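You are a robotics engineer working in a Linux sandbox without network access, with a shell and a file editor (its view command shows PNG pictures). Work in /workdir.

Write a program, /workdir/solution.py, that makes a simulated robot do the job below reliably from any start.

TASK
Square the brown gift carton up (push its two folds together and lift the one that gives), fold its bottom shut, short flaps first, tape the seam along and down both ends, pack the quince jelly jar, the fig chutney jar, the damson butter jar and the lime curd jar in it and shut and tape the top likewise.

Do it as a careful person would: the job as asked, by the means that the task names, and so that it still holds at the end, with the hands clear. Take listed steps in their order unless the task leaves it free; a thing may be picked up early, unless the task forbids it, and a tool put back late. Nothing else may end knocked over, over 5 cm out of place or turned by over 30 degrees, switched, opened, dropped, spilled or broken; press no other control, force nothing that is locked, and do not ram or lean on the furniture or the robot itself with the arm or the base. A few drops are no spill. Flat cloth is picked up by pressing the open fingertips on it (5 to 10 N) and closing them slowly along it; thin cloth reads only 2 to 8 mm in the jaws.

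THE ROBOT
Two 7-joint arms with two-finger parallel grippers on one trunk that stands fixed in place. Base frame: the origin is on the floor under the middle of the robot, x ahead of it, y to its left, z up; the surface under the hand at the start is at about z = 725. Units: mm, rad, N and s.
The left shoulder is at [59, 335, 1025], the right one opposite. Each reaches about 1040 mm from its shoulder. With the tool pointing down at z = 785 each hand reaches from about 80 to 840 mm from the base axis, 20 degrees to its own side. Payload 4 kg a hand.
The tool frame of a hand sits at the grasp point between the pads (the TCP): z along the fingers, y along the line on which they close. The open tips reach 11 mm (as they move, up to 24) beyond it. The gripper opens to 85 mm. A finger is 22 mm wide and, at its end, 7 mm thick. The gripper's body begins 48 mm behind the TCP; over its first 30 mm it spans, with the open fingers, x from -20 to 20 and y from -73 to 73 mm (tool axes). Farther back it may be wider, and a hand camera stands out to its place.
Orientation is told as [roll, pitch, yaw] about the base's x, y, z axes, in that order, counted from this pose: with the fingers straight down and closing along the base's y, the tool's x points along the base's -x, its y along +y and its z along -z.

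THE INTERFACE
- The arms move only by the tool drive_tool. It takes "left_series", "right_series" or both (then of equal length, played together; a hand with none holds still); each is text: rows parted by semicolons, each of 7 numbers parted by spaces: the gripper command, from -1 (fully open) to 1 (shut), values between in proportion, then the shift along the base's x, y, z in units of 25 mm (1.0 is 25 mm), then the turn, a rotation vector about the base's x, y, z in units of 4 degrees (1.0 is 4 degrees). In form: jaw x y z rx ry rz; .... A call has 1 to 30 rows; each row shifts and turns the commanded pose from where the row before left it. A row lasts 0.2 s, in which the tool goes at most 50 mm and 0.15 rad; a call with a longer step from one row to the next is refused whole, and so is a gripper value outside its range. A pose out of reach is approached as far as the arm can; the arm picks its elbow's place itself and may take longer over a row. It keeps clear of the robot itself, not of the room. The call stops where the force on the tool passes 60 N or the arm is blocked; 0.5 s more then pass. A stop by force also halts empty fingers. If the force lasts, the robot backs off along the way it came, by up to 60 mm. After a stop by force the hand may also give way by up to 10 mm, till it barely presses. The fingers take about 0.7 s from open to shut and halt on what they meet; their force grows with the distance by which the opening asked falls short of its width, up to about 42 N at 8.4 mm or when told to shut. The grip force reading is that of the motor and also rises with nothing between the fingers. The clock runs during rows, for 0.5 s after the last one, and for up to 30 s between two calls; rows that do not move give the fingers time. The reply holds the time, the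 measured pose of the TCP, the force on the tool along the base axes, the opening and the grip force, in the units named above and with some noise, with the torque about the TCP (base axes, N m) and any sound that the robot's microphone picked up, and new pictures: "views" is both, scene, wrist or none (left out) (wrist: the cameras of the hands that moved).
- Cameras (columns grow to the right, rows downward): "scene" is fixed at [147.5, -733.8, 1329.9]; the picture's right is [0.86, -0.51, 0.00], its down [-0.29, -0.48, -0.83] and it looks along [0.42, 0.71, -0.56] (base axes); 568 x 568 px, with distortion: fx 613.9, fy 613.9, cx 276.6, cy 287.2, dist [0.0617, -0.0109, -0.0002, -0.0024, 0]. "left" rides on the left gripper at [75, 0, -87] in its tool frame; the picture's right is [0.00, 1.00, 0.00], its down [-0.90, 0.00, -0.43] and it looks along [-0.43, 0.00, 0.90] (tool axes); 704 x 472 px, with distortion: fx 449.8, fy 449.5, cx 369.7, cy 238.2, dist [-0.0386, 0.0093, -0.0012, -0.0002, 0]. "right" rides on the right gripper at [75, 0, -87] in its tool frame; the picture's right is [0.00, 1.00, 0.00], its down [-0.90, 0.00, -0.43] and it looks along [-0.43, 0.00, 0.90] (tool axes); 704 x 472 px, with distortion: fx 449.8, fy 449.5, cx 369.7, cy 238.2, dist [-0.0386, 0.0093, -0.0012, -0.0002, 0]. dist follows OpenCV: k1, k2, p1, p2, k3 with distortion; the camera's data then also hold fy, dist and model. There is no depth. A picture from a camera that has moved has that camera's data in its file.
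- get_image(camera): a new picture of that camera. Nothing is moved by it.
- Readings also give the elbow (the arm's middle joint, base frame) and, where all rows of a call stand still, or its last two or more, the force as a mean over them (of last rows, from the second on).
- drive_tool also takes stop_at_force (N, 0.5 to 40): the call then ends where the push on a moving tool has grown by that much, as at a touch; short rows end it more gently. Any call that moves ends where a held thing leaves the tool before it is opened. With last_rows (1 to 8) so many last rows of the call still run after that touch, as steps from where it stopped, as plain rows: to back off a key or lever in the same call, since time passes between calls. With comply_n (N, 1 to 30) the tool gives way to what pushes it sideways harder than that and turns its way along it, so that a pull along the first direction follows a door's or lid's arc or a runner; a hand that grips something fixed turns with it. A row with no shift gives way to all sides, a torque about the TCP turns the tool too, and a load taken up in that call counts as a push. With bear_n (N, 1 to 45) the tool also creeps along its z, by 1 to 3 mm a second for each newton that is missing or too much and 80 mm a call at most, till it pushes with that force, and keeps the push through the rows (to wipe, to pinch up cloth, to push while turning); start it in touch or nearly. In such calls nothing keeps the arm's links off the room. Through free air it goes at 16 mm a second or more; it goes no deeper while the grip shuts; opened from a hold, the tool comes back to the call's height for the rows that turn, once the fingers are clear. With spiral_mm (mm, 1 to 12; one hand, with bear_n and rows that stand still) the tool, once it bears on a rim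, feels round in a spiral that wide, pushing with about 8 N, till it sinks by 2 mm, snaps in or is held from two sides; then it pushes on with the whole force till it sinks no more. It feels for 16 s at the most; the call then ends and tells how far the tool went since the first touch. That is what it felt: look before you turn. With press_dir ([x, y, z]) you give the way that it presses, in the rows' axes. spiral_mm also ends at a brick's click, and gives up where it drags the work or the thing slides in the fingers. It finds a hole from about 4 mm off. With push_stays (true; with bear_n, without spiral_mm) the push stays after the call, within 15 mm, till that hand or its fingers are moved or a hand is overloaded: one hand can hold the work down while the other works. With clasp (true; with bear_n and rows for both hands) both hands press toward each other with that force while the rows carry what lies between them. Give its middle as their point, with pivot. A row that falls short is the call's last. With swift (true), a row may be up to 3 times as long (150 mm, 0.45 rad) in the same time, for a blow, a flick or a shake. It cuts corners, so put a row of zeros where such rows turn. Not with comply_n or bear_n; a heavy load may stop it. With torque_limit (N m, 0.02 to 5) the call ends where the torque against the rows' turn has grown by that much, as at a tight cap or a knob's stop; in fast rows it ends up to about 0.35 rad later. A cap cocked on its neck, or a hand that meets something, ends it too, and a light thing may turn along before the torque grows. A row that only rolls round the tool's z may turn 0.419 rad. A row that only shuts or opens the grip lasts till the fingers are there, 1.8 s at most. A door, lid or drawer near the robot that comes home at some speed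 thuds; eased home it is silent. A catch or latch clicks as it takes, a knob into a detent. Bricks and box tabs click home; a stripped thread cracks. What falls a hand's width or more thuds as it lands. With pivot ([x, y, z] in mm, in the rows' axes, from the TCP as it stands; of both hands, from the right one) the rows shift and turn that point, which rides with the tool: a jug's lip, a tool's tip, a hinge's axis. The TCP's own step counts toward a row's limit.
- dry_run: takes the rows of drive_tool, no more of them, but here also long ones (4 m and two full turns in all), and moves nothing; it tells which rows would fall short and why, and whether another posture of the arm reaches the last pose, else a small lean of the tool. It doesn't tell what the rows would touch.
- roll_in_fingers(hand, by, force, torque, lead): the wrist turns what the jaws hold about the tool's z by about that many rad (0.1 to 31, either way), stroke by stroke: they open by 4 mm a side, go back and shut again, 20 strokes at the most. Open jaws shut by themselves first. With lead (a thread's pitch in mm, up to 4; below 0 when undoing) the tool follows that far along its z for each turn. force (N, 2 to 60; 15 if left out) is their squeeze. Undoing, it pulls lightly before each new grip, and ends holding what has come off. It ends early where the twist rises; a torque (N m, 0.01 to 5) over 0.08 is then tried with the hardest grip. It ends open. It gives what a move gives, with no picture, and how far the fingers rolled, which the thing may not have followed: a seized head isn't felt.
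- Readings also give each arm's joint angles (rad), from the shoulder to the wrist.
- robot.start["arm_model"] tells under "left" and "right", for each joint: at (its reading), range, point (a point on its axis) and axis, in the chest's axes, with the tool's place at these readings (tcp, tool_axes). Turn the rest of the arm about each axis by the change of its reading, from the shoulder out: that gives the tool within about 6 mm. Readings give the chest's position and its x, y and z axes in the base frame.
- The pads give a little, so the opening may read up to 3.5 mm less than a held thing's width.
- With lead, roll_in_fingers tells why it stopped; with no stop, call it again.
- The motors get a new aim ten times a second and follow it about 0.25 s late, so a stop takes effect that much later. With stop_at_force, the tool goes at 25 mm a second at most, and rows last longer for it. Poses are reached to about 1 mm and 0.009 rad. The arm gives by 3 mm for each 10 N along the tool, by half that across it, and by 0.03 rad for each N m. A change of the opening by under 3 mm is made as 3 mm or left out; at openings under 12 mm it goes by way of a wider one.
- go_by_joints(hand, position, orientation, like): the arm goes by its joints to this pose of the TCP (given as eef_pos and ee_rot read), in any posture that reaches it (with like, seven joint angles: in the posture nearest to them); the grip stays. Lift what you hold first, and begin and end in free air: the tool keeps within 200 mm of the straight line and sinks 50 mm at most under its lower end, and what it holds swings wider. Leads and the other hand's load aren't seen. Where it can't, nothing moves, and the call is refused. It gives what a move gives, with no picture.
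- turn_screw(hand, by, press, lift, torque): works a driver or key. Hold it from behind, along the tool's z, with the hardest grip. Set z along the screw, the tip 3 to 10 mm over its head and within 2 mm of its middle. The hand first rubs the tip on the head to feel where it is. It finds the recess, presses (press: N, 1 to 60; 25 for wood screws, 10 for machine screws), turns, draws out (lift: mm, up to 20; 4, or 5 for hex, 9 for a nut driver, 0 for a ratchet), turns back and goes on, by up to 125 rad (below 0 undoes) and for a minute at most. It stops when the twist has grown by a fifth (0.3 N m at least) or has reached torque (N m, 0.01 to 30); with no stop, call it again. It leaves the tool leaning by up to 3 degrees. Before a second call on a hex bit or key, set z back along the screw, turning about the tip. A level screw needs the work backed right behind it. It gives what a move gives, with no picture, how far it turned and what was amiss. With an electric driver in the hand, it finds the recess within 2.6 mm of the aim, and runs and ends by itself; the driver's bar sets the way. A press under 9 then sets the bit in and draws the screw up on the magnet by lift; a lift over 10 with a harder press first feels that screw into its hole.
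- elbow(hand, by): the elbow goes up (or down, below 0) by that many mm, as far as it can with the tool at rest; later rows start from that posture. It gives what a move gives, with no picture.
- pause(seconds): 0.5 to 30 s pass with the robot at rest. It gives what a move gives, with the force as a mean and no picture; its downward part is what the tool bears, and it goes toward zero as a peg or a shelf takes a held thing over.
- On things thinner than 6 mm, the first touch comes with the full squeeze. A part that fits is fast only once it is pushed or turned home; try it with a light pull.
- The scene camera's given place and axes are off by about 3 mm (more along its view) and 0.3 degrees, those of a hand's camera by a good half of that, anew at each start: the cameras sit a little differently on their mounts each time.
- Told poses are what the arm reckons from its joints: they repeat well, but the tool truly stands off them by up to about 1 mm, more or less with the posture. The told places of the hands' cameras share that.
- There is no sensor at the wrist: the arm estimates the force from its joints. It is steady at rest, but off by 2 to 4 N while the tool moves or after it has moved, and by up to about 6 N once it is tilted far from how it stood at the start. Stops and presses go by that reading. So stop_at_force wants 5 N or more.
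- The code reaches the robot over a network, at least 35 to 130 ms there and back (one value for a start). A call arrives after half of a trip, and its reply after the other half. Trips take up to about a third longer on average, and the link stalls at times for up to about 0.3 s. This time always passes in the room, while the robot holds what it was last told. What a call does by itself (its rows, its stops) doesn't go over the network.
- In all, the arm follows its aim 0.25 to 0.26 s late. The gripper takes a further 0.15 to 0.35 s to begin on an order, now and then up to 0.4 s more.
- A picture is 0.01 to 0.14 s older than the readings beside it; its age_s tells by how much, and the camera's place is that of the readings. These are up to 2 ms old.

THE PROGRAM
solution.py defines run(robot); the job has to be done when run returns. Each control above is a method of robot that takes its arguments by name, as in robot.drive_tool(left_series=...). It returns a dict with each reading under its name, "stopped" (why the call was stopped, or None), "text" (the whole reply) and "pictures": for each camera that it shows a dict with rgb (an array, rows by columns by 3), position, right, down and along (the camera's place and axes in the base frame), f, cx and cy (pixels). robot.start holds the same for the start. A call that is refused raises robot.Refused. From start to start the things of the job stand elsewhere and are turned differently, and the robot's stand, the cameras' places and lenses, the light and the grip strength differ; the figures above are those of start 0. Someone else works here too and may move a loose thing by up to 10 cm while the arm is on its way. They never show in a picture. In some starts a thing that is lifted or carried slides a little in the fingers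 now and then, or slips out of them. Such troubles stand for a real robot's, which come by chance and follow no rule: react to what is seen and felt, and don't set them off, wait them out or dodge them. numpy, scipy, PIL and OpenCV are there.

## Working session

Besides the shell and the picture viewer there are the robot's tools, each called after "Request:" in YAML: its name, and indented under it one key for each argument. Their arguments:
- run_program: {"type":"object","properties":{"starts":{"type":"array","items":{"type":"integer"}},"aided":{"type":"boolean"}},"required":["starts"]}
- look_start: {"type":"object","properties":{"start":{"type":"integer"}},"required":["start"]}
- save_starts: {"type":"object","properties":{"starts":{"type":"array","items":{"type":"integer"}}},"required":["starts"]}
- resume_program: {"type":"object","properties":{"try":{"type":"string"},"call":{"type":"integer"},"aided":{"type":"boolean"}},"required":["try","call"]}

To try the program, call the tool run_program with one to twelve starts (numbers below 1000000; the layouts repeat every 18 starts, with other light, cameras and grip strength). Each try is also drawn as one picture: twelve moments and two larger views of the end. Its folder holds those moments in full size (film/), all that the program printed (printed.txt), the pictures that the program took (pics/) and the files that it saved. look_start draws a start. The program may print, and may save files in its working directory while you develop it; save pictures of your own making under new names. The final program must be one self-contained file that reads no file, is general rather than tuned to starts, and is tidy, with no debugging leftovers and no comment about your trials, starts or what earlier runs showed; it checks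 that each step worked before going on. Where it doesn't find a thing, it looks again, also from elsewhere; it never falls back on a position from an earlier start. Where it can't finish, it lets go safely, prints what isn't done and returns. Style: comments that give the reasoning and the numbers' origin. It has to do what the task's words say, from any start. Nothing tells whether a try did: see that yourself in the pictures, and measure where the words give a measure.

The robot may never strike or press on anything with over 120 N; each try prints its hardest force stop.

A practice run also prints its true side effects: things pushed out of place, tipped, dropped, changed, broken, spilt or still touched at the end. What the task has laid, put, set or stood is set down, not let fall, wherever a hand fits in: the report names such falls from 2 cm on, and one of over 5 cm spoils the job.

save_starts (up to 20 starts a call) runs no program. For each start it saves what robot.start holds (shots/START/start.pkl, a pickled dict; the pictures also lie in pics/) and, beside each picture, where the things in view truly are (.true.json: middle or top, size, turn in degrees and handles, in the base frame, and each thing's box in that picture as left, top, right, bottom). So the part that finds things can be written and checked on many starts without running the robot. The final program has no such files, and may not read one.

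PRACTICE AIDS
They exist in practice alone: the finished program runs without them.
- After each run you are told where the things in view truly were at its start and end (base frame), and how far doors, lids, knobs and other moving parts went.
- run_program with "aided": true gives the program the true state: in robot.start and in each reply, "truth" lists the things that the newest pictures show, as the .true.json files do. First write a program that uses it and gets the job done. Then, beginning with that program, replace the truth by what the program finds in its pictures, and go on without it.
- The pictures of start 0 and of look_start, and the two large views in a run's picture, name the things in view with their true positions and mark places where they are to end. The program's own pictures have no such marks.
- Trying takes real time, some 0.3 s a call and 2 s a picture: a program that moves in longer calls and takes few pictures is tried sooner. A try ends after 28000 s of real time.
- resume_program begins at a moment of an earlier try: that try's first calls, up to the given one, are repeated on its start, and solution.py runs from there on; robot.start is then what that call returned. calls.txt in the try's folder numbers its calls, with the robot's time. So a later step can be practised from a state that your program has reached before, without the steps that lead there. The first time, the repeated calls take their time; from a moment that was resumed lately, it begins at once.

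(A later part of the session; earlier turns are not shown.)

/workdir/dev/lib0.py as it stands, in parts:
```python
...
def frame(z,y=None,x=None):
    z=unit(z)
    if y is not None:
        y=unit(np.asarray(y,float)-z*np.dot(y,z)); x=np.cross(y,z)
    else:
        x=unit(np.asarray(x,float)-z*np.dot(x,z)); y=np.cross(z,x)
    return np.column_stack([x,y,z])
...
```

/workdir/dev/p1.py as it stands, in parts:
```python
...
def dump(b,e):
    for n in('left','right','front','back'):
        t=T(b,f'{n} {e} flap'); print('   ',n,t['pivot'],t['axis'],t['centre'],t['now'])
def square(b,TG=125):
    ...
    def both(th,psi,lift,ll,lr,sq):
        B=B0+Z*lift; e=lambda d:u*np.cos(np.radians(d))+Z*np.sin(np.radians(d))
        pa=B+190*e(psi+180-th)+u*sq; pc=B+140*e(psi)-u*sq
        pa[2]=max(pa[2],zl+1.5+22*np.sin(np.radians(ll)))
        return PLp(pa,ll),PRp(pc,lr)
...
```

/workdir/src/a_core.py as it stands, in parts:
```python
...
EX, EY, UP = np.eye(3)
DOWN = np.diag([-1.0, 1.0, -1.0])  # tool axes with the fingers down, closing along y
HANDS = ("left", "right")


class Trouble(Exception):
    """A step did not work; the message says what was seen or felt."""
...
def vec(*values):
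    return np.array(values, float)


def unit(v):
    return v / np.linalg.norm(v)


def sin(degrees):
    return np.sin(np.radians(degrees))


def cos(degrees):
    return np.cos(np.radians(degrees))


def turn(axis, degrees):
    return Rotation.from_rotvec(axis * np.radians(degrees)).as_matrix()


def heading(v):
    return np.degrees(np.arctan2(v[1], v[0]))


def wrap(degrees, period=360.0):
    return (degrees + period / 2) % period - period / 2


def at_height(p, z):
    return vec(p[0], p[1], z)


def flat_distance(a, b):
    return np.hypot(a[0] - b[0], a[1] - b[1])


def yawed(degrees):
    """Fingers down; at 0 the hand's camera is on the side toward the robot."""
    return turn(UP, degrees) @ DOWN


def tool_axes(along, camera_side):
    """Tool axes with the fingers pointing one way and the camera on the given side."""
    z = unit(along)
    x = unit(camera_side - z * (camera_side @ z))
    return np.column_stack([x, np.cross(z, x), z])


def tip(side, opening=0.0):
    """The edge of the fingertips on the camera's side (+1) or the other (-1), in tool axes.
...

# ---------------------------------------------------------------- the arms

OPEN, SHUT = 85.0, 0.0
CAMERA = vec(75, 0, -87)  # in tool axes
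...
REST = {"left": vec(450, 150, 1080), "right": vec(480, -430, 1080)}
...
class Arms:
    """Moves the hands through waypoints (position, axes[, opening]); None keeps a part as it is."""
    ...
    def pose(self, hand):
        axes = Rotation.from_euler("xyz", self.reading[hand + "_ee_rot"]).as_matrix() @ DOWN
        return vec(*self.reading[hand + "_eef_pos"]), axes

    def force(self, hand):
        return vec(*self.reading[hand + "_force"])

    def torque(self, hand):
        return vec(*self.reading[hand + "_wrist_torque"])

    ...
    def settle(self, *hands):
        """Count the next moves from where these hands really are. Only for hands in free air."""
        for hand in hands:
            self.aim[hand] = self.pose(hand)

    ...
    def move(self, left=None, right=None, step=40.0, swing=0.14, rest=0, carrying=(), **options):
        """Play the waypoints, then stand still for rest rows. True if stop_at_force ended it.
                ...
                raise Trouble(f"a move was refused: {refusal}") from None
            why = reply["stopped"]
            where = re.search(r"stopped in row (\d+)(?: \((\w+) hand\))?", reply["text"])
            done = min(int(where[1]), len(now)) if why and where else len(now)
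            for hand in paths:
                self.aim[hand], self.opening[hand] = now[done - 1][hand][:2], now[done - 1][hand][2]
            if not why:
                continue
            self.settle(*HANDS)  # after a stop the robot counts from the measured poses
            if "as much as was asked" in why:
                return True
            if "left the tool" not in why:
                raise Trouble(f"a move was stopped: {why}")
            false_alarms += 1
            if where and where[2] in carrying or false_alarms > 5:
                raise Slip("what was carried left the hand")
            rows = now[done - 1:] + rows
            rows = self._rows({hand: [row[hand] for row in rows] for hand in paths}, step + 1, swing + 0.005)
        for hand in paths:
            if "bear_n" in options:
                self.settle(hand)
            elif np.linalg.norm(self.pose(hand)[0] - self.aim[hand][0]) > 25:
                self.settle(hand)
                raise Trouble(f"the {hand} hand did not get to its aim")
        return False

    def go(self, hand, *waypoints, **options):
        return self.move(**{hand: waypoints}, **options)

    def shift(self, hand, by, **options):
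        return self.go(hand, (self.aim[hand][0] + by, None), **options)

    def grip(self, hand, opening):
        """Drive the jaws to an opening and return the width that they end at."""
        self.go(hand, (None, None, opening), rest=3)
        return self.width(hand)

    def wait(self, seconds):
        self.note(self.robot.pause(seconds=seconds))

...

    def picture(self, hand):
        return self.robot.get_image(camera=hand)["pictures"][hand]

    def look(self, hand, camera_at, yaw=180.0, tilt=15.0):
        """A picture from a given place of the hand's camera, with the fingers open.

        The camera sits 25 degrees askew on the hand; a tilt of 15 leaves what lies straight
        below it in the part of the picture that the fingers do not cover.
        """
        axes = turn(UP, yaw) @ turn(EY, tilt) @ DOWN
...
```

```bash
cd /workdir; python - <<'EOF'
s=open('src/a_core.py').read()
s=s.replace('''def tool_axes(along, camera_side):
    """Tool axes with the fingers pointing one way and the camera on the given side."""
    z = unit(along)
    x = unit(camera_side - z * (camera_side @ z))
    return np.column_stack([x, np.cross(z, x), z])
''','''def leaning(side, lean, yaw):
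    """Fingers down at this yaw, then the wrist leant to the left (side +1) or right (-1)."""
    return turn(EX, -side * lean) @ yawed(yaw)
''')
s=s.replace('''# ---------------------------------------------------------------- the arms
''','''class Frame:
    """Where a thing is on the level: its origin and its turn about the vertical."""

    def __init__(self, origin, yaw):
        self.origin, self.yaw, self.axes = vec(*origin), yaw, turn(UP, yaw)

    def at(self, x, y, z=0.0):
        return self.origin + self.axes @ vec(x, y, z)

    def waypoint(self, point, axes, part=np.zeros(3), opening=None):
        """The waypoint that brings a part of the hand to a point; point and axes in this frame."""
        axes = self.axes @ axes
        return self.at(*point) - axes @ part, axes, opening


# ---------------------------------------------------------------- the arms
''')
s=s.replace('''HANDS = ("left", "right")
''','''HANDS = ("left", "right")
SIDE = {"left": 1, "right": -1}
''')
s=s.replace('''            self.settle(*HANDS)  # after a stop the robot counts from the measured poses
            if "as much as was asked" in why:
                return True
            if "left the tool" not in why:
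                raise Trouble(f"a move was stopped: {why}")
            false_alarms += 1
''','''            # After a stop the robot counts from the measured poses, which ends an idle hand's press.
            pressing = {hand: [self.aim[hand]] for hand in HANDS if hand not in paths
                        and np.linalg.norm(self.aim[hand][0] - self.pose(hand)[0]) > 1.5}
            self.settle(*HANDS)
            if "as much as was asked" not in why and "left the tool" not in why:
                raise Trouble(f"a move was stopped: {why}")
            if pressing:
                self.move(**pressing)
            if "as much as was asked" in why:
                return True
            false_alarms += 1
''')
s=s.replace('''            if "bear_n" in options:
                self.settle(hand)
            elif np.linalg.norm(''','''            if np.linalg.norm(''')
s=s.replace('''    def shift(self, hand, by, **options):
        return self.go(hand, (self.aim[hand][0] + by, None), **options)
''','''    def both(self, waypoint, stages, **options):
        """Move both hands alike: waypoint(side, *stage) gives each hand's part in each stage."""
        return self.move(**{hand: [waypoint(SIDE[hand], *stage) for stage in stages]
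                            for hand in HANDS}, **options)

    def shift(self, hand, by, **options):
        return self.go(hand, (self.aim[hand][0] + by, None), **options)

    def withdraw(self, hand, distance):
        self.shift(hand, -self.aim[hand][1][:, 2] * distance)

    def press(self, hand, force, depth, unloaded=0.0):
        """Lower a hand, by no more than depth, till it bears down with this force.

        The reading is only steady at rest, hence the steps. The hand then keeps its aim
        below the surface, so the press lasts while the other hand works.
        """
        for _ in range(int(depth / 1.5)):
            if self.force(hand)[2] - unloaded >= force:
                break
            self.shift(hand, -1.5 * UP, rest=1)
        return self.force(hand)[2] - unloaded
''')
s=s.replace('''    def picture(self, hand):
        return self.robot.get_image(camera=hand)["pictures"][hand]

    def look(self, hand, camera_at, yaw=180.0, tilt=15.0):
        """A picture from a given place of the hand's camera, with the fingers open.

        The camera sits 25 degrees askew on the hand; a tilt of 15 leaves what lies straight
        below it in the part of the picture that the fingers do not cover.
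        """''','''    def look(self, hand, camera_at, yaw, tilt):
        """A picture from a given place of the hand's camera, with the fingers open.

        The camera sits 25 degrees askew on the hand, so at that tilt it looks straight down.
        """''')
open('src/a_core.py','w').write(s)
EOF
cat > src/b_things.py <<'EOF'

# ---------------------------------------------------------------- the things, as measured

TABLE = 725.0
# The carton. Its frame has x along the seam, away from the robot; sizes run from crease to
# crease in the middle of the board.
BOARD = 3.5
HALF_LENGTH, HALF_WIDTH, WALL, FLAP = 97.0, 72.0, 96.0, 71.0
CREASES = {"bottom": TABLE + 167, "top": TABLE + 98}  # height of the end that is being shut
# Lying flat it has x along its creases, toward the top flaps, and its short wall on the left.
FLAT_LONG, FLAT_SHORT, HALF_TUBE = 190.0, 140.0, 118.0
HALF_FLAT = (FLAT_LONG + FLAT_SHORT) / 2
# The jars, with the hue of each lid in degrees.
JARS = {"quince jelly": 54, "fig chutney": 275, "damson butter": 212, "lime curd": 130}
JAR_RADIUS, LID_HEIGHT = 25.0, TABLE + 66
# The tape gun lies on its side. Its frame has x from the handle to the head and z upward.
GUN_HEIGHT = TABLE + 29
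HUB = vec(35, 10, 27)  # top of the red hub in the tape roll
HANDLE_END = vec(-153, -17, 0)
ROLLER = vec(141.3, -51, 0)
HEEL = ROLLER - 29 * UP  # the end of the roller that lies on the table
GUN_GRIP = vec(-50, -18, 0)  # as near the head as the fingers fit
# Slanted pads touch a longer piece of the handle, and so hold a third more torque.
HAND_ON_GUN = turn(EY, 20) @ yawed(180)

EOF
cat > src/d_eyes.py <<'EOF'

# ---------------------------------------------------------------- looking

# Further viewpoints for a thing that is not where it was expected, as shifts of the camera.
DETOURS = (vec(0, 0, 90), vec(-70, -70, 90), vec(60, 70, 90), vec(60, -90, 60), vec(-70, 70, 60))


class Eyes:
    """Finds things with the hands' cameras, always ending on a view from straight above."""

    def __init__(self, arms):
        self.arms = arms

    def above(self, what, find, near, height, hand="right", yaw=-90, tilt=25, aside=vec(0, 0, 0),
              detours=DETOURS):
        spot, detour, detours = near, None, list(detours)
        for _ in range(len(detours) + 4):
            camera_at = at_height(spot, height) + aside + (0 if detour is None else detour)
            camera_at[2] = min(camera_at[2], 1320)  # higher up the wrist cannot bend down enough
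            found = find(self.arms.look(hand, camera_at, yaw, tilt))
            if found is None:
                if not detours:
                    break
                spot, detour = near, detours.pop(0)
            elif detour is None and flat_distance(found.origin, spot) < 40:
                return found
            else:
                spot, detour = found.origin, None
        raise Trouble(f"{what} is not to be seen")

    def flat(self, near):
        return self.above("the flat carton", find_flat, near, 1270)

    def tube(self, near):
        return self.above("the opened carton", find_tube, near, 1250)

    def open_box(self, near, end):
        return self.above(f"the carton's open {end}", lambda view: find_open_box(view, end),
                          near, CREASES[end] + 380)

    def shut_box(self, near, end):
        return self.above(f"the carton's shut {end}", lambda view: find_shut_box(view, end),
                          near, CREASES[end] + 300)

    def held_box(self, near, end):
        """The left hand stands on the near half, so the camera keeps over the far half."""
        return self.above(f"the carton's shut {end}", lambda view: find_shut_box(view, end, held=True),
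                          near, CREASES[end] + 270, aside=vec(60, 0, 0),
                          detours=(vec(15, -25, 50), vec(25, 15, -30)))

    def gun(self, near, height=1150):
        return self.above("the tape gun", find_gun, near, height, yaw=-180, tilt=15, aside=vec(25, 0, 0))

    def tray(self, near):
        return self.above("the tray", find_tray, near, 1200, hand="left", yaw=90, tilt=18)

    def jar(self, name, near, yaw):
        """Seen from where the hand hangs over it, ready to take it at this yaw."""
        return self.above(f"the {name} jar", lambda view: find_jar(view, name), near, 975,
                          hand="left", yaw=yaw, tilt=0, aside=yawed(yaw) @ CAMERA * vec(1, 1, 0),
                          detours=[detour + 110 * UP for detour in DETOURS])

EOF
cat > src/e_steps.py <<'EOF'

# ---------------------------------------------------------------- the steps


def on_flap(box, outward, along, angle, axes):
    """Waypoint of shut fingers that fold a flap inward by angle, touching its outer face.

    The flap's crease lies toward outward from the box's middle. The fingers start near the
    flap's end and work toward its middle as it goes down, where it no longer slips off them.
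    """
    crease = outward * (HALF_LENGTH if outward[0] else HALF_WIDTH) + along
    up_flap = UP * cos(angle) - outward * sin(angle)
    face = UP * sin(angle) + outward * cos(angle)
    stand_off = BOARD / 2 + 11 * abs(axes[:, 0] @ face)  # an edge of the fingertips touches first
    point = crease + up_flap * (61 - 18 * sin(max(angle, 0))) + face * stand_off
    return box.waypoint(point, axes, tip(0), SHUT)


def shifted(waypoint, by):
    return (waypoint[0] + by, *waypoint[1:])


def holding_gun(part, at, axes):
    """The waypoint that brings a part of the gun to a point, with the gun turned to these axes."""
    return at + axes @ (GUN_GRIP - part), axes @ HAND_ON_GUN


def rolled_up(gun, share):
    """The gun on its way from its side (share 0) to nearly upright (1), its heel on the table.

    Lifted flat, its head would twist it out of the pads; upright, they bear it squarely.
    """
    axes = (turn(UP, gun.yaw + (-35 - gun.yaw) * share) @ turn(EY, 25 * share ** 2)
            @ turn(EX, 75 * share))
    return holding_gun(HEEL, gun.at(*HEEL) + UP * 12 * np.hypot(*axes[2, :2]), axes)


def gun_route(gun):
    """From the heel's last touch to beside the station, within the reach of the wrist."""
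    return [(rolled_up(gun, 1)[0] + 100 * UP, turn(UP, -30) @ turn(EY, 45) @ turn(EX, 90) @ HAND_ON_GUN),
            (vec(500, -420, 1050), turn(EY, 65) @ turn(EX, 90) @ HAND_ON_GUN)]


class Job:
    def __init__(self, robot):
        self.arms = Arms(robot)
        self.eyes = Eyes(self.arms)
        self.gun = self.tray = self.carton = None  # where each was last seen
        self.flat_place = self.station = None

    def rest(self, left, right):
        self.arms.rest("right", right)
        self.arms.rest("left", left)

    def survey(self):
        """Find the tray and the gun, and choose the working places between them."""
        self.rest(90, -180)
        self.tray = self.eyes.tray(vec(500, 110, 0))
        self.gun = self.eyes.gun(vec(480, -520, 0))
        gun_edge = max(self.gun.at(*HUB)[1] + 52, self.gun.at(*HANDLE_END)[1] + 11)
        # The flat carton needs 35 mm for the fingers beyond each fold.
        low, high = gun_edge + HALF_FLAT + 35, self.tray.edge - HALF_FLAT - 35
        self.flat_place = vec(495, np.clip(-215, low, high) if low < high else (low + high) / 2, TABLE)
        self.station = vec(465, min(-200, self.tray.edge - 115), TABLE)
        self.carton = Frame(self.flat_place, 0)

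    # ---- squaring up

    def line_up(self):
        """Slide the flat carton to where each hand has one of its folds on its own side."""
        for _ in range(7):
            self.rest(90, -90)
            flat = self.carton = self.eyes.flat(self.carton.origin)
            miss = self.flat_place - flat.origin
            if abs(flat.yaw) < 6 and abs(miss[0]) < 20 and abs(miss[1]) < 10:
                return
            self.slide(flat)
        raise Trouble("the flat carton does not slide into place")

    def slide(self, flat):
        """Two fingertips pressed on the carton drag it: they grip it better than the table does."""
        arms = self.arms
        swing = np.clip(-flat.yaw, -48, 48)
        start = Frame(flat.origin, -swing / 2)
        across = flat.axes.T @ start.axes[:, 1]
        spread = 1 / max(abs(across[0]) / (HALF_TUBE - 22), abs(across[1]) / (HALF_FLAT - 25))

        def finger(side, place, height):
            return place.waypoint((0, side * spread, height), leaning(side, 15, 90 * side), tip(-1), SHUT)

        arms.both(finger, [(start, 200), (start, 30)])
        arms.both(finger, [(start, 14)], step=5, rest=2)
        for hand in HANDS:
            if arms.press(hand, 7, depth=14, unloaded=arms.force(hand)[2]) < 4:
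                raise Trouble("the fingers do not feel the flat carton")
        depth = {SIDE[hand]: arms.aim[hand][0][2] - finger(SIDE[hand], start, 0)[0][2] for hand in HANDS}
        # Lying far askew, it first goes to the middle, so that its corners swing clear.
        askew = abs(flat.yaw) > 35
        goal = self.flat_place - EX * (40 if abs(flat.yaw) > 48 else 0)
        stages = [(Frame(flat.origin + (goal - flat.origin) * min(1, t * (2 if askew else 1)),
                         start.yaw + swing * (max(0, 2 * t - 1) if askew else t)),)
                  for t in np.linspace(0, 1, 9)[1:]]
        arms.both(lambda side, place: finger(side, place, depth[side]), stages, step=10, swing=0.06)
        arms.both(finger, [(*stages[-1], 200)])
        self.carton = Frame(goal, flat.yaw + swing)

    def push_folds(self):
        """Push the two folds together, lift the one that gives, and bend the creases well over."""
        arms, flat = self.arms, self.carton
        height = {1: 0.0, -1: 0.0}

        def at_fold(side, inward, lift):
            point = (0, side * (HALF_FLAT - inward), height[side] + lift[side < 0])
            return flat.waypoint(point, leaning(side, 6, 90 * side), tip(1), SHUT)

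        def above_table(hand, edge):
            p, axes = arms.pose(hand)
            return (p + axes @ tip(edge))[2] - TABLE

        # The folds are 7 mm thick, so each hand feels for the table to get its height right.
        arms.both(at_fold, [(-7, (200, 200)), (-7, (30, 30))])
        arms.both(at_fold, [(-7, (12, 12))], step=6)
        arms.both(at_fold, [(-7, (0.5, 0.5))], step=3, rest=2)
        table = {SIDE[hand]: above_table(hand, -1) for hand in HANDS}
        if max(table.values()) > 3:
            raise Trouble("a finger came down on something beside the fold")
        # The left fold is met at its middle, the right one a little higher, so the left gives.
        wanted = {1: table[1] + 3.5, -1: table[-1] + 5.4}
        height.update(wanted)
        for _ in range(3):
            arms.both(at_fold, [(-3, (0, 0))], rest=1)
            errors = {SIDE[hand]: wanted[SIDE[hand]] - above_table(hand, 1) for hand in HANDS}
            if max(map(abs, errors.values())) < 0.4:
                break
            for side in errors:
                height[side] += 0.7 * errors[side]
        arms.both(at_fold, [(6, (0, 0))], step=2, rest=2)
        height.update(wanted)
        for stage in ((6, (20, 0)), (12, (20, 0)), (16, (32, 8)), (20, (44, 16))):
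            arms.both(at_fold, [stage], step=3, rest=2)

        def opened(side, corner, rise, left_lean, right_lean, squeeze):
            """The lower crease stays on the table, the short wall beside it rises by rise, and
            the corners at the fingers are open by corner."""
            wall, slope = (FLAT_LONG, corner - rise) if side > 0 else (FLAT_SHORT, rise)
            lean = left_lean if side > 0 else right_lean
            point = (0, HALF_FLAT - FLAT_LONG + side * (wall * cos(slope) - squeeze),
                     max(4 + wall * sin(slope), table[side] + 1.5 + 22 * sin(lean)))
            return flat.waypoint(point, leaning(side, lean, 90 * side), tip(1), SHUT)

        stages = np.array([(40, 21, 12, 12, 9), (60, 33, 18, 18, 2), (90, 53, 25, 25, -2),
                           (110, 66, 35, 35, -2), (125, 78, 40, 40, -2), (100, 75, 32, 32, -2),
                           (80, 72, 28, 22, -2), (60, 58, 25, 15, -2), (45, 45, 25, 15, -8)], float)
        arms.both(opened, stages[:1], step=8, rest=1)
        for before, stage in zip(stages, stages[1:]):
            arms.both(opened, np.linspace(before, stage, 5)[1:], step=8, rest=1)
            if arms.force("left")[1] - arms.force("right")[1] > 40:
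                raise Trouble("neither fold gives")
        arms.move(**{hand: [(arms.aim[hand][0] + flat.axes @ vec(0, SIDE[hand] * out, up), None)
                            for out, up in ((22, 25), (40, 220))] for hand in HANDS})

    def stand_up(self):
        """Take the lying tube by a bottom flap, bend it square, and stand it bottom up."""
        arms = self.arms
        self.rest(90, -90)
        tube = self.carton = self.eyes.tube(self.carton.origin)
        arms.rest("right", -90)
        # The level hand comes from the left front: straight from the front is the robot's trunk.
        axes = turn(UP, -45) @ turn(EY, -90) @ turn(UP, 90) @ DOWN
        pinch = vec(-WALL / 2 - 45, -10, 0)
        take = tube.waypoint(pinch, axes, opening=60)
        back = tube.axes @ vec(-65, 0, 0)
        arms.go("left", (vec(430, -150, 1010), take[1], 60), shifted(take, back + 80 * UP), shifted(take, back))
        arms.go("left", take, step=15)
        if not 2 < arms.grip("left", SHUT) < 6:
            raise Trouble("the left hand missed the flap")

        def upright(crease, yaw):
            """The pinched flap straight up, the middle of its crease at this point."""
            return Frame(crease, yaw).waypoint(turn(EY, 90) @ (pinch + WALL / 2 * EX), turn(EY, 90) @ axes)

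        # It hangs clear of the jars and the gun, with its far wall in the left hand.
        crease = vec(530, -230, CREASES["bottom"] + 75)
        arms.go("left", (at_height(take[0], 1000), None), upright(crease, 0)[:2], carrying=["left"])

        def near_wall(corner):
            point = crease + vec(-FLAT_SHORT * sin(corner) - BOARD, FLAT_SHORT * cos(corner) - 60, 45)
            return point, leaning(-1, 30, -90)

        # The creases spring back by some 45 degrees, so they are bent that far beyond square.
        corner = tube.corner - 4
        point, slant = near_wall(corner)
        arms.go("right", (point - 80 * slant[:, 2], slant, 55))
        arms.go("right", (point, slant), step=15)
        if not 2 < arms.grip("right", SHUT) < 6:
            raise Trouble("the right hand missed the flap")
        arms.go("right", *map(near_wall, np.linspace(corner, 148, 9)[1:]), step=15, carrying=HANDS)
        arms.wait(3)
        arms.go("right", *map(near_wall, np.linspace(148, 92, 6)[1:]), step=15, carrying=HANDS)
        arms.grip("right", 40)
        arms.withdraw("right", 80)
        arms.go("right", (REST["right"] + vec(0, -50, 20), yawed(-90)))

        down = upright(at_height(self.station, CREASES["bottom"]) + HALF_WIDTH * EY, 90)
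        arms.go("left", shifted(down, 75 * UP), shifted(down, 12 * UP), carrying=["left"])
        arms.go("left", shifted(down, -1 * UP), step=4, stop_at_force=9)
        arms.grip("left", 40)
        arms.shift("left", -60 * down[1][:, 2] + 30 * UP)
        self.carton = Frame(self.station, 0)

    # ---- shutting an end

    def fold(self, end):
        """Fold the short flaps, then the long ones. The left hand ends holding the seam shut."""
        arms = self.arms
        self.rest(0, -90)
        box = self.carton = self.eyes.open_box(self.carton.origin, end)
        arms.rest("right", -180)

        def short_flap(side, angle, lift=0):
            axes = turn(EY, -10 * side) @ yawed(90 * side - 90)
            return shifted(on_flap(box, -side * EX, 0, angle, axes), lift * UP)

        # Held 15 degrees past flat for a while, they stay more than half shut.
        arms.both(short_flap, [(-22, 80), (-22, -3)])
        arms.both(short_flap, [(angle, -3) for angle in range(0, 106, 15)], step=12)
        arms.wait(6)
        arms.both(short_flap, [(80,), (60,), (40, 10)], step=15)

        # The left hand's open fingers keep both down while the right long flap comes over.
        start = -55 if end == "top" else -25  # the top's long flaps were spread for packing
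        slant = leaning(-1, 28, 90)
        right_flap = [on_flap(box, -EY, 35 * EX, angle, slant) for angle in (*range(start, 85, 12), 91)]
        outside = box.axes @ vec(0, -20, 0)
        arms.go("right", (box.at(60, -20, 125), box.axes @ leaning(-1, 15, 180)),
                (box.at(60, -170, 150), None), shifted(right_flap[0], outside + 80 * UP),
                shifted(right_flap[0], outside))
        keep = [box.waypoint((0, 32, height), leaning(1, 15, 270), tip(1, OPEN), OPEN) for height in (116, 56, -12)]
        arms.go("left", (box.at(-60, 20, 125), box.axes @ leaning(1, 15, 0)),
                (box.at(-30, 70, 140), box.axes @ leaning(1, 15, 90), OPEN),
                (None, box.axes @ leaning(1, 15, 180)), *keep[:2])
        arms.go("left", keep[2], step=10)
        arms.go("right", *right_flap, step=8)

        def astride(angle, opening=50):
            """The left long flap stands between the jaws and the outer finger folds it, so that
            in the end one finger stands on each long flap."""
            point = (-58, HALF_WIDTH - 47 * sin(angle) + BOARD / 2 * cos(angle) - 25,
                     47 * cos(angle) + BOARD / 2 * sin(angle))
            return box.waypoint(point, turn(EY, -10) @ DOWN, tip(1, 50), opening)

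        arms.withdraw("left", 110)
        over = shifted(astride(start, 76), box.axes @ vec(0, 10, 0))
        arms.go("left", (box.at(-60, 160, 130), box.axes @ yawed(180), 76), (None, box.axes @ yawed(90)),
                (None, over[1]), shifted(over, 80 * UP), shifted(over, 12 * UP), rest=1)
        unloaded = arms.force("left")[2]
        arms.go("left", *map(astride, (*range(start // 2, 80, 14), 85)), step=12, rest=1)
        # The flaps' springs take up to 9 N; the rest keeps the box from sliding under the gun.
        if arms.press("left", 13, depth=12, unloaded=unloaded) < 8:
            raise Trouble("the left hand does not feel the long flaps")
        arms.withdraw("right", 110)
        arms.go("right", (box.at(110, -150, 190), None), (None, yawed(-180)))
        self.carton = self.eyes.held_box(box.origin, end)

    def take_gun(self):
        arms = self.arms
        arms.rest("right", -180)
        gun = self.gun = self.eyes.gun(self.eyes.gun(self.gun.origin).origin, height=980)
        take = (*holding_gun(vec(0, 0, 0), gun.origin, gun.axes), 50)
        arms.go("right", shifted(take, 60 * UP))
        arms.go("right", take, step=12)
        if not 19 < arms.grip("right", SHUT) < 26:
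            raise Trouble("the right hand missed the gun's handle")
        arms.go("right", *(rolled_up(gun, share) for share in np.linspace(0, 1, 11)[1:]),
                *gun_route(gun), swing=0.08, carrying=["right"])

    def put_gun_back(self):
        arms, gun = self.arms, self.gun
        route = gun_route(gun)
        arms.go("right", (vec(450, -400, 1130), route[-1][1]), *route[::-1],
                shifted(rolled_up(gun, 1), 10 * UP), swing=0.1, carrying=["right"])
        arms.go("right", *(rolled_up(gun, share) for share in np.linspace(1, 0, 11)), step=12, swing=0.08)
        arms.grip("right", 50)
        arms.shift("right", 200 * UP)

    def roll_tape(self):
        """Up the far wall, along the seam, down the near wall, and cut."""
        arms = self.arms
        top = Frame(self.carton.at(0, 0, BOARD / 2), self.carton.yaw)

        def roller(x, z, pitch):
            return holding_gun(ROLLER, top.at(x, 0, z), top.axes @ turn(EY, pitch) @ turn(EX, 90))

        def roll(*stages, step=5):
            arms.go("right", *(roller(*stage) for stage in stages), step=step, rest=1, carrying=["right"])

        start = roller(130, 60, 100)
        arms.go("right", shifted(start, -100 * EY), start, carrying=["right"])
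        arms.go("right", roller(128, -41, 104), roller(118, -41, 104), step=20, rest=2, carrying=["right"])
        unloaded = arms.torque("right")[1]
        for x in (110, 106, 103, 100, 97):
            roll((x, -41, 104))
            if unloaded - arms.torque("right")[1] > 0.95:
                break
        for z in (-28, -16, -6):
            roll((x, z, 104), step=4)
        roll((104, -3, 102), (109, 2, 102), (108, 9, 102), (101, 14, 100), (93, 14, 95), (91, 10, 90), step=4)
        for x in (75, 50, 25):
            roll((x, 10, 90), step=6)

        # The tape now holds the seam, and the left hand makes way by moving to the box's edge.
        aside = top.waypoint((-65, 50, 4), leaning(1, 40, 0), vec(0, 7, 24), SHUT)
        arms.go("left", (arms.aim["left"][0] + 60 * UP, None), shifted(aside, vec(0, 20, 56)), aside, rest=1)
        arms.press("left", 10, depth=16, unloaded=arms.force("left")[2])

        for stage in ((0, 8.5, 75), (-25, 6.5, 60), (-50, 5, 50), (-75, 5, 35), (-90, 5, 20)):
            roll(stage, step=6)
        roll((-98, 7, 20), (-104, 3, 20), (-106, -4, 20), (-104, -10, 20), step=4)
        for z in (-25, -38):
            roll((-102, z, 20))
        roll((-125, -38, 20), (-125, -35, 40), (-118, -28, 55), (-118, -28, 70), step=8)
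        for x in (-114, -111, -108):
            arms.sounds.clear()
            roll((x, -28, 70), step=3)
            if "snap" in arms.sounds:
                break
        arms.go("right", roller(-135, -25, 70), roller(-135, 50, 70), carrying=["right"])
        arms.withdraw("left", 100)

    def tape(self, end):
        self.take_gun()
        self.roll_tape()
        self.put_gun_back()
        self.rest(90, -90)
        self.carton = self.eyes.shut_box(self.carton.origin, end)

    # ---- turning over and packing

    def turn_over(self):
        """Clasp the long walls between both hands' fingertips and roll the box end over end."""
        arms, box = self.arms, self.carton
        below = 60  # under the shut end, near the box's centre of weight

        def clasp(side, place, roll, slope, squeeze=4.5):
            """The fingers slope down at the walls, and one edge of their tips bears on them."""
            edge = 1 if slope >= 0 else -1
            spin = turn(EY, roll)
            point = vec(0, side * (73.3 - 0.85 * abs(sin(slope)) - squeeze), 11 * edge)
            return place.waypoint(spin @ point, spin @ leaning(side, 90 - slope, 90 * side), tip(edge, 50), 50)

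        def between(a, b, share):
            return Frame(a.origin + (b.origin - a.origin) * share, a.yaw + (b.yaw - a.yaw) * share)

        start = Frame(box.at(0, 0, -below), box.yaw)
        lifted, aloft = Frame(start.at(0, 0, 70), box.yaw), Frame((480, -150, 950), 0)
        over, down = (Frame(self.station + (below + 1 + lift) * UP, 0) for lift in (72, 0))
        arms.both(clasp, [(Frame(start.at(0, 0, 150), box.yaw), 0, 45, -35), (start, 0, 45, -25), (start, 0, 45, -8)], rest=1)
        unloaded = arms.force("left")[1] - arms.force("right")[1]
        arms.both(clasp, [(start, 0, 45)], step=4, rest=1)
        if arms.force("left")[1] - arms.force("right")[1] - unloaded < 8:
            raise Trouble("the hands do not feel the box between them")
        shares = np.linspace(0, 1, 8)[1:]
        arms.both(clasp, [(lifted, 0, 45)] + [(between(lifted, aloft, t), 0, 45 * (1 - t)) for t in shares], step=15)
        arms.both(clasp, [(aloft, roll, 0) for roll in range(10, 181, 10)], swing=0.1)
        arms.both(clasp, [(between(aloft, over, t), 180, -55 * t) for t in shares], step=15)
        arms.both(clasp, [(down, 180, -55)], step=8)
        arms.both(clasp, [(down, 180, -55, -20), (Frame(down.at(0, 0, 220), 0), 180, -55, -35)])
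        self.carton = down

    def spread_flaps(self):
        """Bend the long top flaps outward, so that a hand fits in."""
        arms = self.arms
        self.rest(270, -90)
        box = self.carton = self.eyes.open_box(self.carton.origin, "top")
        arms.rest("right", -270)

        def inside(side, angle, radius, lift=0):
            point = (0, side * (HALF_WIDTH + radius * sin(angle) - BOARD / 2 * cos(angle)),
                     radius * cos(angle) + BOARD / 2 * sin(angle) + lift)
            return box.waypoint(point, leaning(side, 30, 270 * side), tip(1, 50), 50)

        # Held at 68 degrees for a while, they spring back to about half of that.
        arms.both(inside, [(-20, 58, 90), (-20, 58)])
        arms.both(inside, [(angle, 55) for angle in (0, 20, 35, 50, 68)], step=10)
        arms.wait(4)
        arms.both(inside, [(45, 56), (20, 58), (0, 60, 10), (0, 60, 120)], step=15)

    def pack(self, name, x, y, yaw):
        arms = self.arms
        self.rest(yaw, -90)
        box = self.carton = self.eyes.open_box(self.carton.origin, "top")
        arms.rest("right", -90)
        yaw += box.yaw
        jar = self.eyes.jar(name, self.tray.jars.get(name, self.tray.origin), yaw)
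        # The hand leans toward its camera, away from the flap behind it.
        axes = turn(UP, yaw) @ turn(EY, -8) @ DOWN
        take = at_height(jar.origin, LID_HEIGHT - 5)
        arms.go("left", (take + 45 * UP, axes, 75))
        arms.go("left", (take, axes), step=15)
        if not 46 < arms.grip("left", 45) < 53:
            raise Trouble(f"the left hand missed the {name} jar")
        place = at_height(box.at(x, y), take[2] + BOARD)
        over = (at_height(box.origin, 970), turn(EX, -10) @ axes)
        arms.go("left", (at_height(take, 970), None), over, (at_height((box.origin + place) / 2, 900), axes),
                (place + 70 * UP, axes), (place + 8 * UP, axes), carrying=["left"])
        arms.go("left", (place - 8 * UP, axes), stop_at_force=6)
        arms.grip("left", 62)
        arms.go("left", (place + 60 * UP, axes), over)

EOF
cat > src/dev_truth.py <<'EOF'

# ================= dev: truth in place of vision, logging =================
import pickle,time,builtins
P_='brown gift carton'
_look=Arms.look
def look(self,hand,camera_at,yaw,tilt):
    v=_look(self,hand,camera_at,yaw,tilt); v['truth']={t['name']:t for t in self.reading.get('truth') or []}; return v
Arms.look=look
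def t_flat(v):
    c=v['truth'].get(P_)
    if c: f=Frame(at_height(c['centre'],TABLE),wrap(c['yaw']+90)); return Frame(f.at(0,-70),f.yaw)
def t_tube(v):
    T=v['truth']; t=T[P_+' back bottom flap']; H=vec(*t['pivot']); yaw=wrap(heading(t['axis'])+90,180)
    f=Frame(H,yaw); f=Frame(f.at(WALL/2,0),yaw); f.corner=np.degrees(np.arcsin(min(1,(H[2]-726.75)/144))); return f
def t_box(v,end,held=False):
    T=v['truth']; K=[f'{P_} {n} {end} flap' for n in('left','right','front','back')]
    P=[vec(*T[k]['pivot']) for k in K if k in T]
    f,b=(T.get(k) for k in K[2:])
    C=(vec(*f['pivot'])+vec(*b['pivot']))/2; r=Frame(C,wrap(heading(f['axis']),180))
    if len(P)==4: r=Frame(at_height(np.mean(P,0),C[2]),wrap(heading(P[1]-P[0]),180))
    r.flaps=[T[k]['now'] if k in T else None for k in K]; return r
def t_gun(v):
    g=v['truth'].get('red tape gun')
    if g: return Frame(g['centre'],g['yaw'])
def t_jar(v,name):
    j=v['truth'].get(name+' jar')
    if j: return Frame(at_height(j['centre'],LID_HEIGHT),0)
def t_tray(v):
    t=v['truth'].get('yellow jar tray')
    if t:
        f=Frame(t['centre'],0); f.edge=t['centre'][1]-(85*abs(sin(t['yaw']))+90*abs(cos(t['yaw']))+12)
        f.jars={n:t_jar(v,n).origin for n in JARS if t_jar(v,n)}; return f
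TRUE=dict(find_flat=t_flat,find_tube=t_tube,find_open_box=t_box,find_shut_box=t_box,find_gun=t_gun,find_jar=t_jar,find_tray=t_tray)
_n=[0]
def fmt(f): return 'None' if f is None else f"{np.round(f.origin,1).tolist()} {f.yaw:.1f} "+' '.join(f'{k}={np.round(v,1).tolist() if k!="jars" else len(v)}' for k,v in vars(f).items() if k not in('origin','yaw','axes') and not(k=='flaps' and None in v))
def hook(name):
    real=globals().get(name)
    def f(v,*a,**k):
        _n[0]+=1; d=dict(v); d['rgb']=cv2.imencode('.png',v['rgb'][:,:,::-1])[1]; pickle.dump((name,a,k,d),open(f'look_{_n[0]:02d}.pkl','wb'))
        try: t=TRUE[name](v,*a,**k)
        except (KeyError,TypeError): t=None
        if real is None or name in USE_TRUTH: log(name,a,'true',fmt(t)); return t
        t0=time.time(); r=real(v,*a,**k)
        log(f'{_n[0]}',name,a,fmt(r),f'({time.time()-t0:.1f}s)',f'ERR {np.round(r.origin-t.origin,1).tolist()} {wrap(r.yaw-t.yaw):.1f} {getattr(t,"flaps","")}' if r and t else 'true '+fmt(t) if t else ''); return r
    globals()[name]=f
LOG=open('log.txt','w')
def log(*a): print(*a,file=LOG,flush=True)
class Counted:
    def __init__(s,r,k): s.r=r; s.k=k; s.start=r.start; s.Refused=r.Refused; s.T={}
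    def __getattr__(s,name):
        def call(**kw):
            import sys
            s.k+=1; o=getattr(s.r,name)(**kw); fr=sys._getframe(1); where=''
            while fr:
                if isinstance(fr.f_locals.get('self'),Job): where=f'{fr.f_code.co_name}:{fr.f_lineno}'; break
                fr=fr.f_back
            i=lambda v:','.join(f'{x:.0f}' for x in v)
            extra=[l[:150] for l in o['text'].split('\n') if l and not l.startswith(('clock','left_','right_','chest','left joints allow','right joints allow','pictures','truth','taken','left joint','right joint'))]
            hs=[h for h in HANDS if h+'_series' in kw or kw.get('hand')==h]
            c=''
            for t in o.get('truth') or []: s.T[t['name']]=t
            if 'clock' in o: log(f"[{s.k}] {o['clock']:.0f} {where} "+' '.join(f"{h[0].upper()}{'*' if h in hs else ''}({i(o[h+'_eef_pos'])}) F{i(o[h+'_force'])} w{o[h+'_grip_width']:.1f}" for h in HANDS),f"Ty{o['right_wrist_torque'][1]}",*extra)
            return o
        return call
def dev_run(robot,steps,first=0,carton=None):
    for n in TRUE: hook(n)
    r=Counted(robot,first); job=Job(r)
    if carton: carton(job)
    for name,*a in steps:
        log('==',name,a,r.k); print(name,a,'call',r.k,'t',job.arms.reading['clock'])
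        try: getattr(job,name)(*a)
        except Trouble as e:
            print('TROUBLE',e); log('TROUBLE',e); robot.get_image(camera='scene'); return
ALL=[('survey',),('line_up',),('push_folds',),('stand_up',),('fold','bottom'),('tape','bottom'),('turn_over',),('spread_flaps',),
     ('pack','quince jelly',0,-37,270),('pack','fig chutney',0,37,90),('pack','damson butter',46,0,0),('pack','lime curd',-46,0,180),('fold','top'),('tape','top')]
USE_TRUTH=set()
EOF
cat > mk.sh <<'EOF'
#!/bin/bash
# mk.sh 'python tail'
cd /workdir/src; cat a_core.py b_things.py $(ls c_vision.py 2>/dev/null) d_eyes.py e_steps.py $(ls f_run.py 2>/dev/null) dev_truth.py > ../solution.py; echo "$1" >> ../solution.py; python -m py_compile ../solution.py
EOF
chmod +x mk.sh; ./mk.sh 'def run(robot): dev_run(robot,ALL)'; python - <<'EOF'
import os; os.chdir('/workdir/tmp')
exec(open('/workdir/solution.py').read())
np.set_printoptions(precision=2,suppress=True)
print(turn(UP, -45) @ turn(EY, -90) @ turn(UP, 90) @ DOWN)
print(turn(EY,90)@EX, turn(EY,90)@UP)
EOF
```

```text
[[-0.71  0.    0.71]
 [-0.71  0.   -0.71]
 [-0.   -1.   -0.  ]]
[ 0.  0. -1.] [1. 0. 0.]
```

Request:
run_program:
  starts: [2,15,1]
  aided: true

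```text
start 2: the program ran to its end; ended at 45 s after 19 calls; force stops 0; side effects: none; picture: runs/047_start2/film.png
truly, at the start (base frame, mm): brown gift carton middle [513.0, -157.0, 727.0], turned 177.0 degrees; quince jelly jar middle [432.0, 168.0, 760.0], turned 179.0 degrees; brown gift carton inside top [515.0, -115.0, 798.0], turned 177.0 degrees; fig chutney jar middle [347.0, 153.0, 760.0], turned -172.0 degrees; damson butter jar middle [448.0, 80.0, 760.0], turned -163.0 degrees; lime curd jar middle [364.0, 64.0, 760.0], turned -154.0 degrees; brown gift carton left top flap middle [535.0, -238.0, 733.0], turned to 0.0 degrees (shut 90.0, open 0.0); brown gift carton left wall middle [538.0, -158.0, 733.0], turned to 2.0 degrees (shut 90.0, open 0.0); brown gift carton front top flap middle [509.0, -241.0, 727.0], turned to 0.0 degrees (shut 90.0, open 0.0); yellow jar tray middle [398.0, 116.0, 731.0], turned -169.0 degrees; brown gift carton back top flap middle [369.0, -234.0, 736.0], turned to 0.0 degrees (shut 90.0, open 0.0); brown gift carton back wall middle [373.0, -150.0, 736.0], turned to 178.0 degrees (shut 90.0, open 0.0); brown gift carton left bottom flap middle [542.0, -78.0, 733.0], turned to 0.0 degrees (shut 90.0, open 0.0); brown gift carton front bottom flap middle [517.0, -73.0, 727.0], turned to 0.0 degrees (shut 90.0, open 0.0); brown gift carton back bottom flap middle [377.0, -66.0, 736.0], turned to 0.0 degrees (shut 90.0, open 0.0); parcel leaflet middle [830.0, -250.0, 858.0], turned -90.0 degrees
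truly, at the end (base frame, mm): quince jelly jar middle [432.0, 168.0, 760.0], turned 179.0 degrees; brown gift carton inside top [515.0, -115.0, 798.0], turned 177.0 degrees; fig chutney jar middle [347.0, 153.0, 760.0], turned -172.0 degrees; damson butter jar middle [448.0, 80.0, 760.0], turned -163.0 degrees; lime curd jar middle [364.0, 64.0, 760.0], turned -154.0 degrees; yellow jar tray middle [398.0, 116.0, 731.0], turned -169.0 degrees; brown gift carton back bottom flap middle [377.0, -66.0, 736.0], turned to 0.0 degrees (shut 90.0, open 0.0); brown gift carton front bottom flap middle [517.0, -73.0, 727.0], turned to 0.0 degrees (shut 90.0, open 0.0); brown gift carton left bottom flap middle [542.0, -78.0, 733.0], turned to 0.0 degrees (shut 90.0, open 0.0); teal shorts middle [660.0, 363.0, 761.0], its own corners (two of the hem, then the upper outer ends) [[621.0, 315.0, 730.0], [731.0, 335.0, 730.0], [748.0, 312.0, 754.0], [618.0, 272.0, 734.0]], the middle of its top edge [746.0, 355.0, 774.0], 20% lying open
truly, parts that move: brown gift carton left top flap turns from 90 (shut) to 0 (open) degrees: 0 at the start, 0 to 0 on the way, 0 at the end; brown gift carton left wall turns from 90 (shut) to 0 (open) degrees: 2 at the start, 2 to 2 on the way, 2 at the end; brown gift carton front top flap turns from 90 (shut) to 0 (open) degrees: 0 at the start, 0 to 0 on the way, 0 at the end; brown gift carton back top flap turns from 90 (shut) to 0 (open) degrees: 0 at the start, 0 to 0 on the way, 0 at the end; brown gift carton back wall turns from 90 (shut) to 0 (open) degrees: 178 at the start, 178 to 178 on the way, 178 at the end; brown gift carton left bottom flap turns from 90 (shut) to 0 (open) degrees: 0 at the start, 0 to 0 on the way, 0 at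 the end; brown gift carton front bottom flap turns from 90 (shut) to 0 (open) degrees: 0 at the start, 0 to 0 on the way, 0 at the end; brown gift carton back bottom flap turns from 90 (shut) to 0 (open) degrees: 0 at the start, 0 to 0 on the way, 0 at the end
survey [] call 0 t 0.0
line_up [] call 7 t 23.0
TROUBLE the flat carton is not to be seen

start 15: the program ran to its end; ended at 73 s after 38 calls; force stops 0; side effects: pc gun is still touched; picture: runs/047_start15/film.png
truly, at the start (base frame, mm): brown gift carton middle [444.0, -229.0, 727.0], turned -91.0 degrees; quince jelly jar middle [600.0, -14.0, 760.0], turned 96.0 degrees; brown gift carton inside top [402.0, -228.0, 798.0], turned -91.0 degrees; fig chutney jar middle [574.0, 68.0, 760.0], turned 105.0 degrees; damson butter jar middle [514.0, -41.0, 760.0], turned 114.0 degrees; lime curd jar middle [488.0, 40.0, 760.0], turned 123.0 degrees; brown gift carton back wall middle [441.0, -369.0, 736.0], turned to 178.0 degrees (shut 90.0, open 0.0); brown gift carton left wall middle [444.0, -204.0, 733.0], turned to 2.0 degrees (shut 90.0, open 0.0); brown gift carton left top flap middle [524.0, -206.0, 733.0], turned to 0.0 degrees (shut 90.0, open 0.0); brown gift carton back top flap middle [524.0, -371.0, 736.0], turned to 0.0 degrees (shut 90.0, open 0.0); brown gift carton front top flap middle [528.0, -231.0, 727.0], turned to 0.0 degrees (shut 90.0, open 0.0); brown gift carton left bottom flap middle [365.0, -202.0, 733.0], turned to 0.0 degrees (shut 90.0, open 0.0); brown gift carton back bottom flap middle [357.0, -367.0, 736.0], turned to 0.0 degrees (shut 90.0, open 0.0); brown gift carton front bottom flap middle [360.0, -227.0, 727.0], turned to 0.0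 degrees (shut 90.0, open 0.0); yellow jar tray middle [544.0, 13.0, 731.0], turned 108.0 degrees; red tape gun middle [417.0, -553.0, 754.0], turned -2.0 degrees
truly, at the end (base frame, mm): brown gift carton middle [493.0, -230.0, 727.0], turned -90.0 degrees; quince jelly jar middle [600.0, -14.0, 760.0], turned 96.0 degrees; brown gift carton inside top [451.0, -229.0, 798.0], turned -90.0 degrees; fig chutney jar middle [574.0, 68.0, 760.0], turned 105.0 degrees; damson butter jar middle [514.0, -41.0, 760.0], turned 114.0 degrees; lime curd jar middle [488.0, 40.0, 760.0], turned 123.0 degrees; red tape gun middle [416.0, -554.0, 757.0], turned -4.0 degrees; brown gift carton left wall middle [494.0, -204.0, 733.0], turned to 2.0 degrees (shut 90.0, open 0.0); brown gift carton back wall middle [493.0, -369.0, 736.0], turned to 178.0 degrees (shut 90.0, open 0.0); brown gift carton left bottom flap middle [414.0, -204.0, 733.0], turned to 0.0 degrees (shut 90.0, open 0.0); brown gift carton left top flap middle [574.0, -205.0, 733.0], turned to 0.0 degrees (shut 90.0, open 0.0); yellow jar tray middle [544.0, 13.0, 731.0], turned 108.0 degrees; brown gift carton back top flap middle [576.0, -370.0, 736.0], turned to 0.0 degrees (shut 90.0, open 0.0); brown gift carton front bottom flap middle [410.0, -229.0, 727.0], turned to 0.0 degrees (shut 90.0, open 0.0); brown gift carton front top flap middle [577.0, -230.0, 727.0], turned to 0.0 degrees (shut 90.0, open 0.0); brown gift carton back bottom flap middle [409.0, -369.0, 736.0], turned to 0.0 degrees (shut 90.0, open 0.0)
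truly, parts that move: brown gift carton back wall turns from 90 (shut) to 0 (open) degrees: 178 at the start, 178 to 178 on the way, 178 at the end; brown gift carton left wall turns from 90 (shut) to 0 (open) degrees: 2 at the start, 2 to 2 on the way, 2 at the end; brown gift carton left top flap turns from 90 (shut) to 0 (open) degrees: 0 at the start, 0 to 0 on the way, 0 at the end; brown gift carton back top flap turns from 90 (shut) to 0 (open) degrees: 0 at the start, 0 to 0 on the way, 0 at the end; brown gift carton front top flap turns from 90 (shut) to 0 (open) degrees: 0 at the start, 0 to 0 on the way, 0 at the end; brown gift carton left bottom flap turns from 90 (shut) to 0 (open) degrees: 0 at the start, 0 to 0 on the way, 0 at the end; brown gift carton back bottom flap turns from 90 (shut) to 0 (open) degrees: 0 at the start, 0 to 0 on the way, 0 at the end; brown gift carton front bottom flap turns from 90 (shut) to 0 (open) degrees: 0 at the start, 0 to 0 on the way, 0 at the end
survey [] call 0 t 0.0
line_up [] call 8 t 23.4
push_folds [] call 34 t 66.9
TROUBLE a finger came down on something beside the fold

start 1: the program ran to its end; ended at 162 s after 77 calls; force stops 0; side effects: pc carton back bottom is still touched; picture: runs/047_start1/film.png
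truly, at the start (base frame, mm): brown gift carton middle [585.0, -184.0, 727.0], turned -84.0 degrees; quince jelly jar middle [600.0, 128.0, 760.0], turned 160.0 degrees; brown gift carton inside top [543.0, -189.0, 798.0], turned -84.0 degrees; fig chutney jar middle [515.0, 140.0, 760.0], turned 169.0 degrees; damson butter jar middle [588.0, 39.0, 760.0], turned 178.0 degrees; lime curd jar middle [502.0, 51.0, 760.0], turned -173.0 degrees; brown gift carton back bottom flap middle [516.0, -332.0, 736.0], turned to 0.0 degrees (shut 90.0, open 0.0); brown gift carton front bottom flap middle [501.0, -193.0, 727.0], turned to 0.0 degrees (shut 90.0, open 0.0); brown gift carton left bottom flap middle [502.0, -168.0, 733.0], turned to 0.0 degrees (shut 90.0, open 0.0); brown gift carton right bottom flap middle [523.0, -357.0, 729.0], turned to -0.0 degrees (shut 90.0, open 0.0); brown gift carton back wall middle [600.0, -323.0, 736.0], turned to 178.0 degrees (shut 90.0, open 0.0); brown gift carton left wall middle [582.0, -159.0, 733.0], turned to 2.0 degrees (shut 90.0, open 0.0); brown gift carton right wall middle [602.0, -348.0, 729.0], turned to 2.0 degrees (shut 90.0, open 0.0); yellow jar tray middle [551.0, 89.0, 731.0], turned 172.0 degrees; brown gift carton back top flap middle [683.0, -314.0, 736.0], turned to 0.0 degrees (shut 90.0, open 0.0); brown gift carton left top flap middle [661.0, -151.0, 733.0], turned to 0.0 degrees (shut 90.0, open 0.0)
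truly, at the end (base frame, mm): brown gift carton middle [437.0, -274.0, 903.0], turned -10.0 degrees; quince jelly jar middle [600.0, 128.0, 760.0], turned 160.0 degrees; fig chutney jar middle [515.0, 140.0, 760.0], turned 169.0 degrees; damson butter jar middle [588.0, 39.0, 760.0], turned 178.0 degrees; lime curd jar middle [502.0, 51.0, 760.0], turned -173.0 degrees; brown gift carton back bottom flap middle [470.0, -138.0, 996.0], turned to -3.3 degrees (shut 90.0, open 0.0); brown gift carton back wall middle [472.0, -135.0, 913.0], turned to 94.8 degrees (shut 90.0, open 0.0); brown gift carton right bottom flap middle [549.0, -226.0, 989.0], turned to -1.4 degrees (shut 90.0, open 0.0); brown gift carton left bottom flap middle [357.0, -193.0, 986.0], turned to -0.0 degrees (shut 90.0, open 0.0); brown gift carton right wall middle [550.0, -221.0, 909.0], turned to 85.2 degrees (shut 90.0, open 0.0); brown gift carton front bottom flap middle [435.0, -278.0, 986.0], turned to 1.3 degrees (shut 90.0, open 0.0); brown gift carton left wall middle [359.0, -188.0, 906.0], turned to 85.2 degrees (shut 90.0, open 0.0); brown gift carton back top flap middle [474.0, -129.0, 829.0], turned to 0.0 degrees (shut 90.0, open 0.0); brown gift carton right top flap middle [552.0, -216.0, 830.0], turned to -0.0 degrees (shut 90.0, open 0.0); brown gift carton left top flap middle [361.0, -182.0, 827.0], turned to -0.0 degrees (shut 90.0, open 0.0); brown gift carton front top flap middle [439.0, -268.0, 819.0], turned to 0.0 degrees (shut 90.0, open 0.0)
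truly, parts that move: brown gift carton back bottom flap turns from 90 (shut) to 0 (open) degrees: 0 at the start, -4 to 0.1 on the way, -3.3 at the end; brown gift carton front bottom flap turns from 90 (shut) to 0 (open) degrees: 0 at the start, 0 to 4.2 on the way, 1.3 at the end; brown gift carton left bottom flap turns from 90 (shut) to 0 (open) degrees: 0 at the start, 0 to 0 on the way, -0 at the end; brown gift carton right bottom flap turns from 90 (shut) to 0 (open) degrees: -0 at the start, -6.1 to -0 on the way, -1.4 at the end; brown gift carton back wall turns from 90 (shut) to 0 (open) degrees: 178 at the start, 45 to 178 on the way, 94.8 at the end; brown gift carton left wall turns from 90 (shut) to 0 (open) degrees: 2 at the start, 2 to 135 on the way, 85.2 at the end; brown gift carton right wall turns from 90 (shut) to 0 (open) degrees: 2 at the start, 2 to 135 on the way, 85.2 at the end; brown gift carton back top flap turns from 90 (shut) to 0 (open) degrees: 0 at the start, 0 to 0 on the way, 0 at the end
survey [] call 0 t 0.0
line_up [] call 7 t 23.6
push_folds [] call 36 t 70.7
stand_up [] call 55 t 108.2
TROUBLE the left hand did not get to its aim
```

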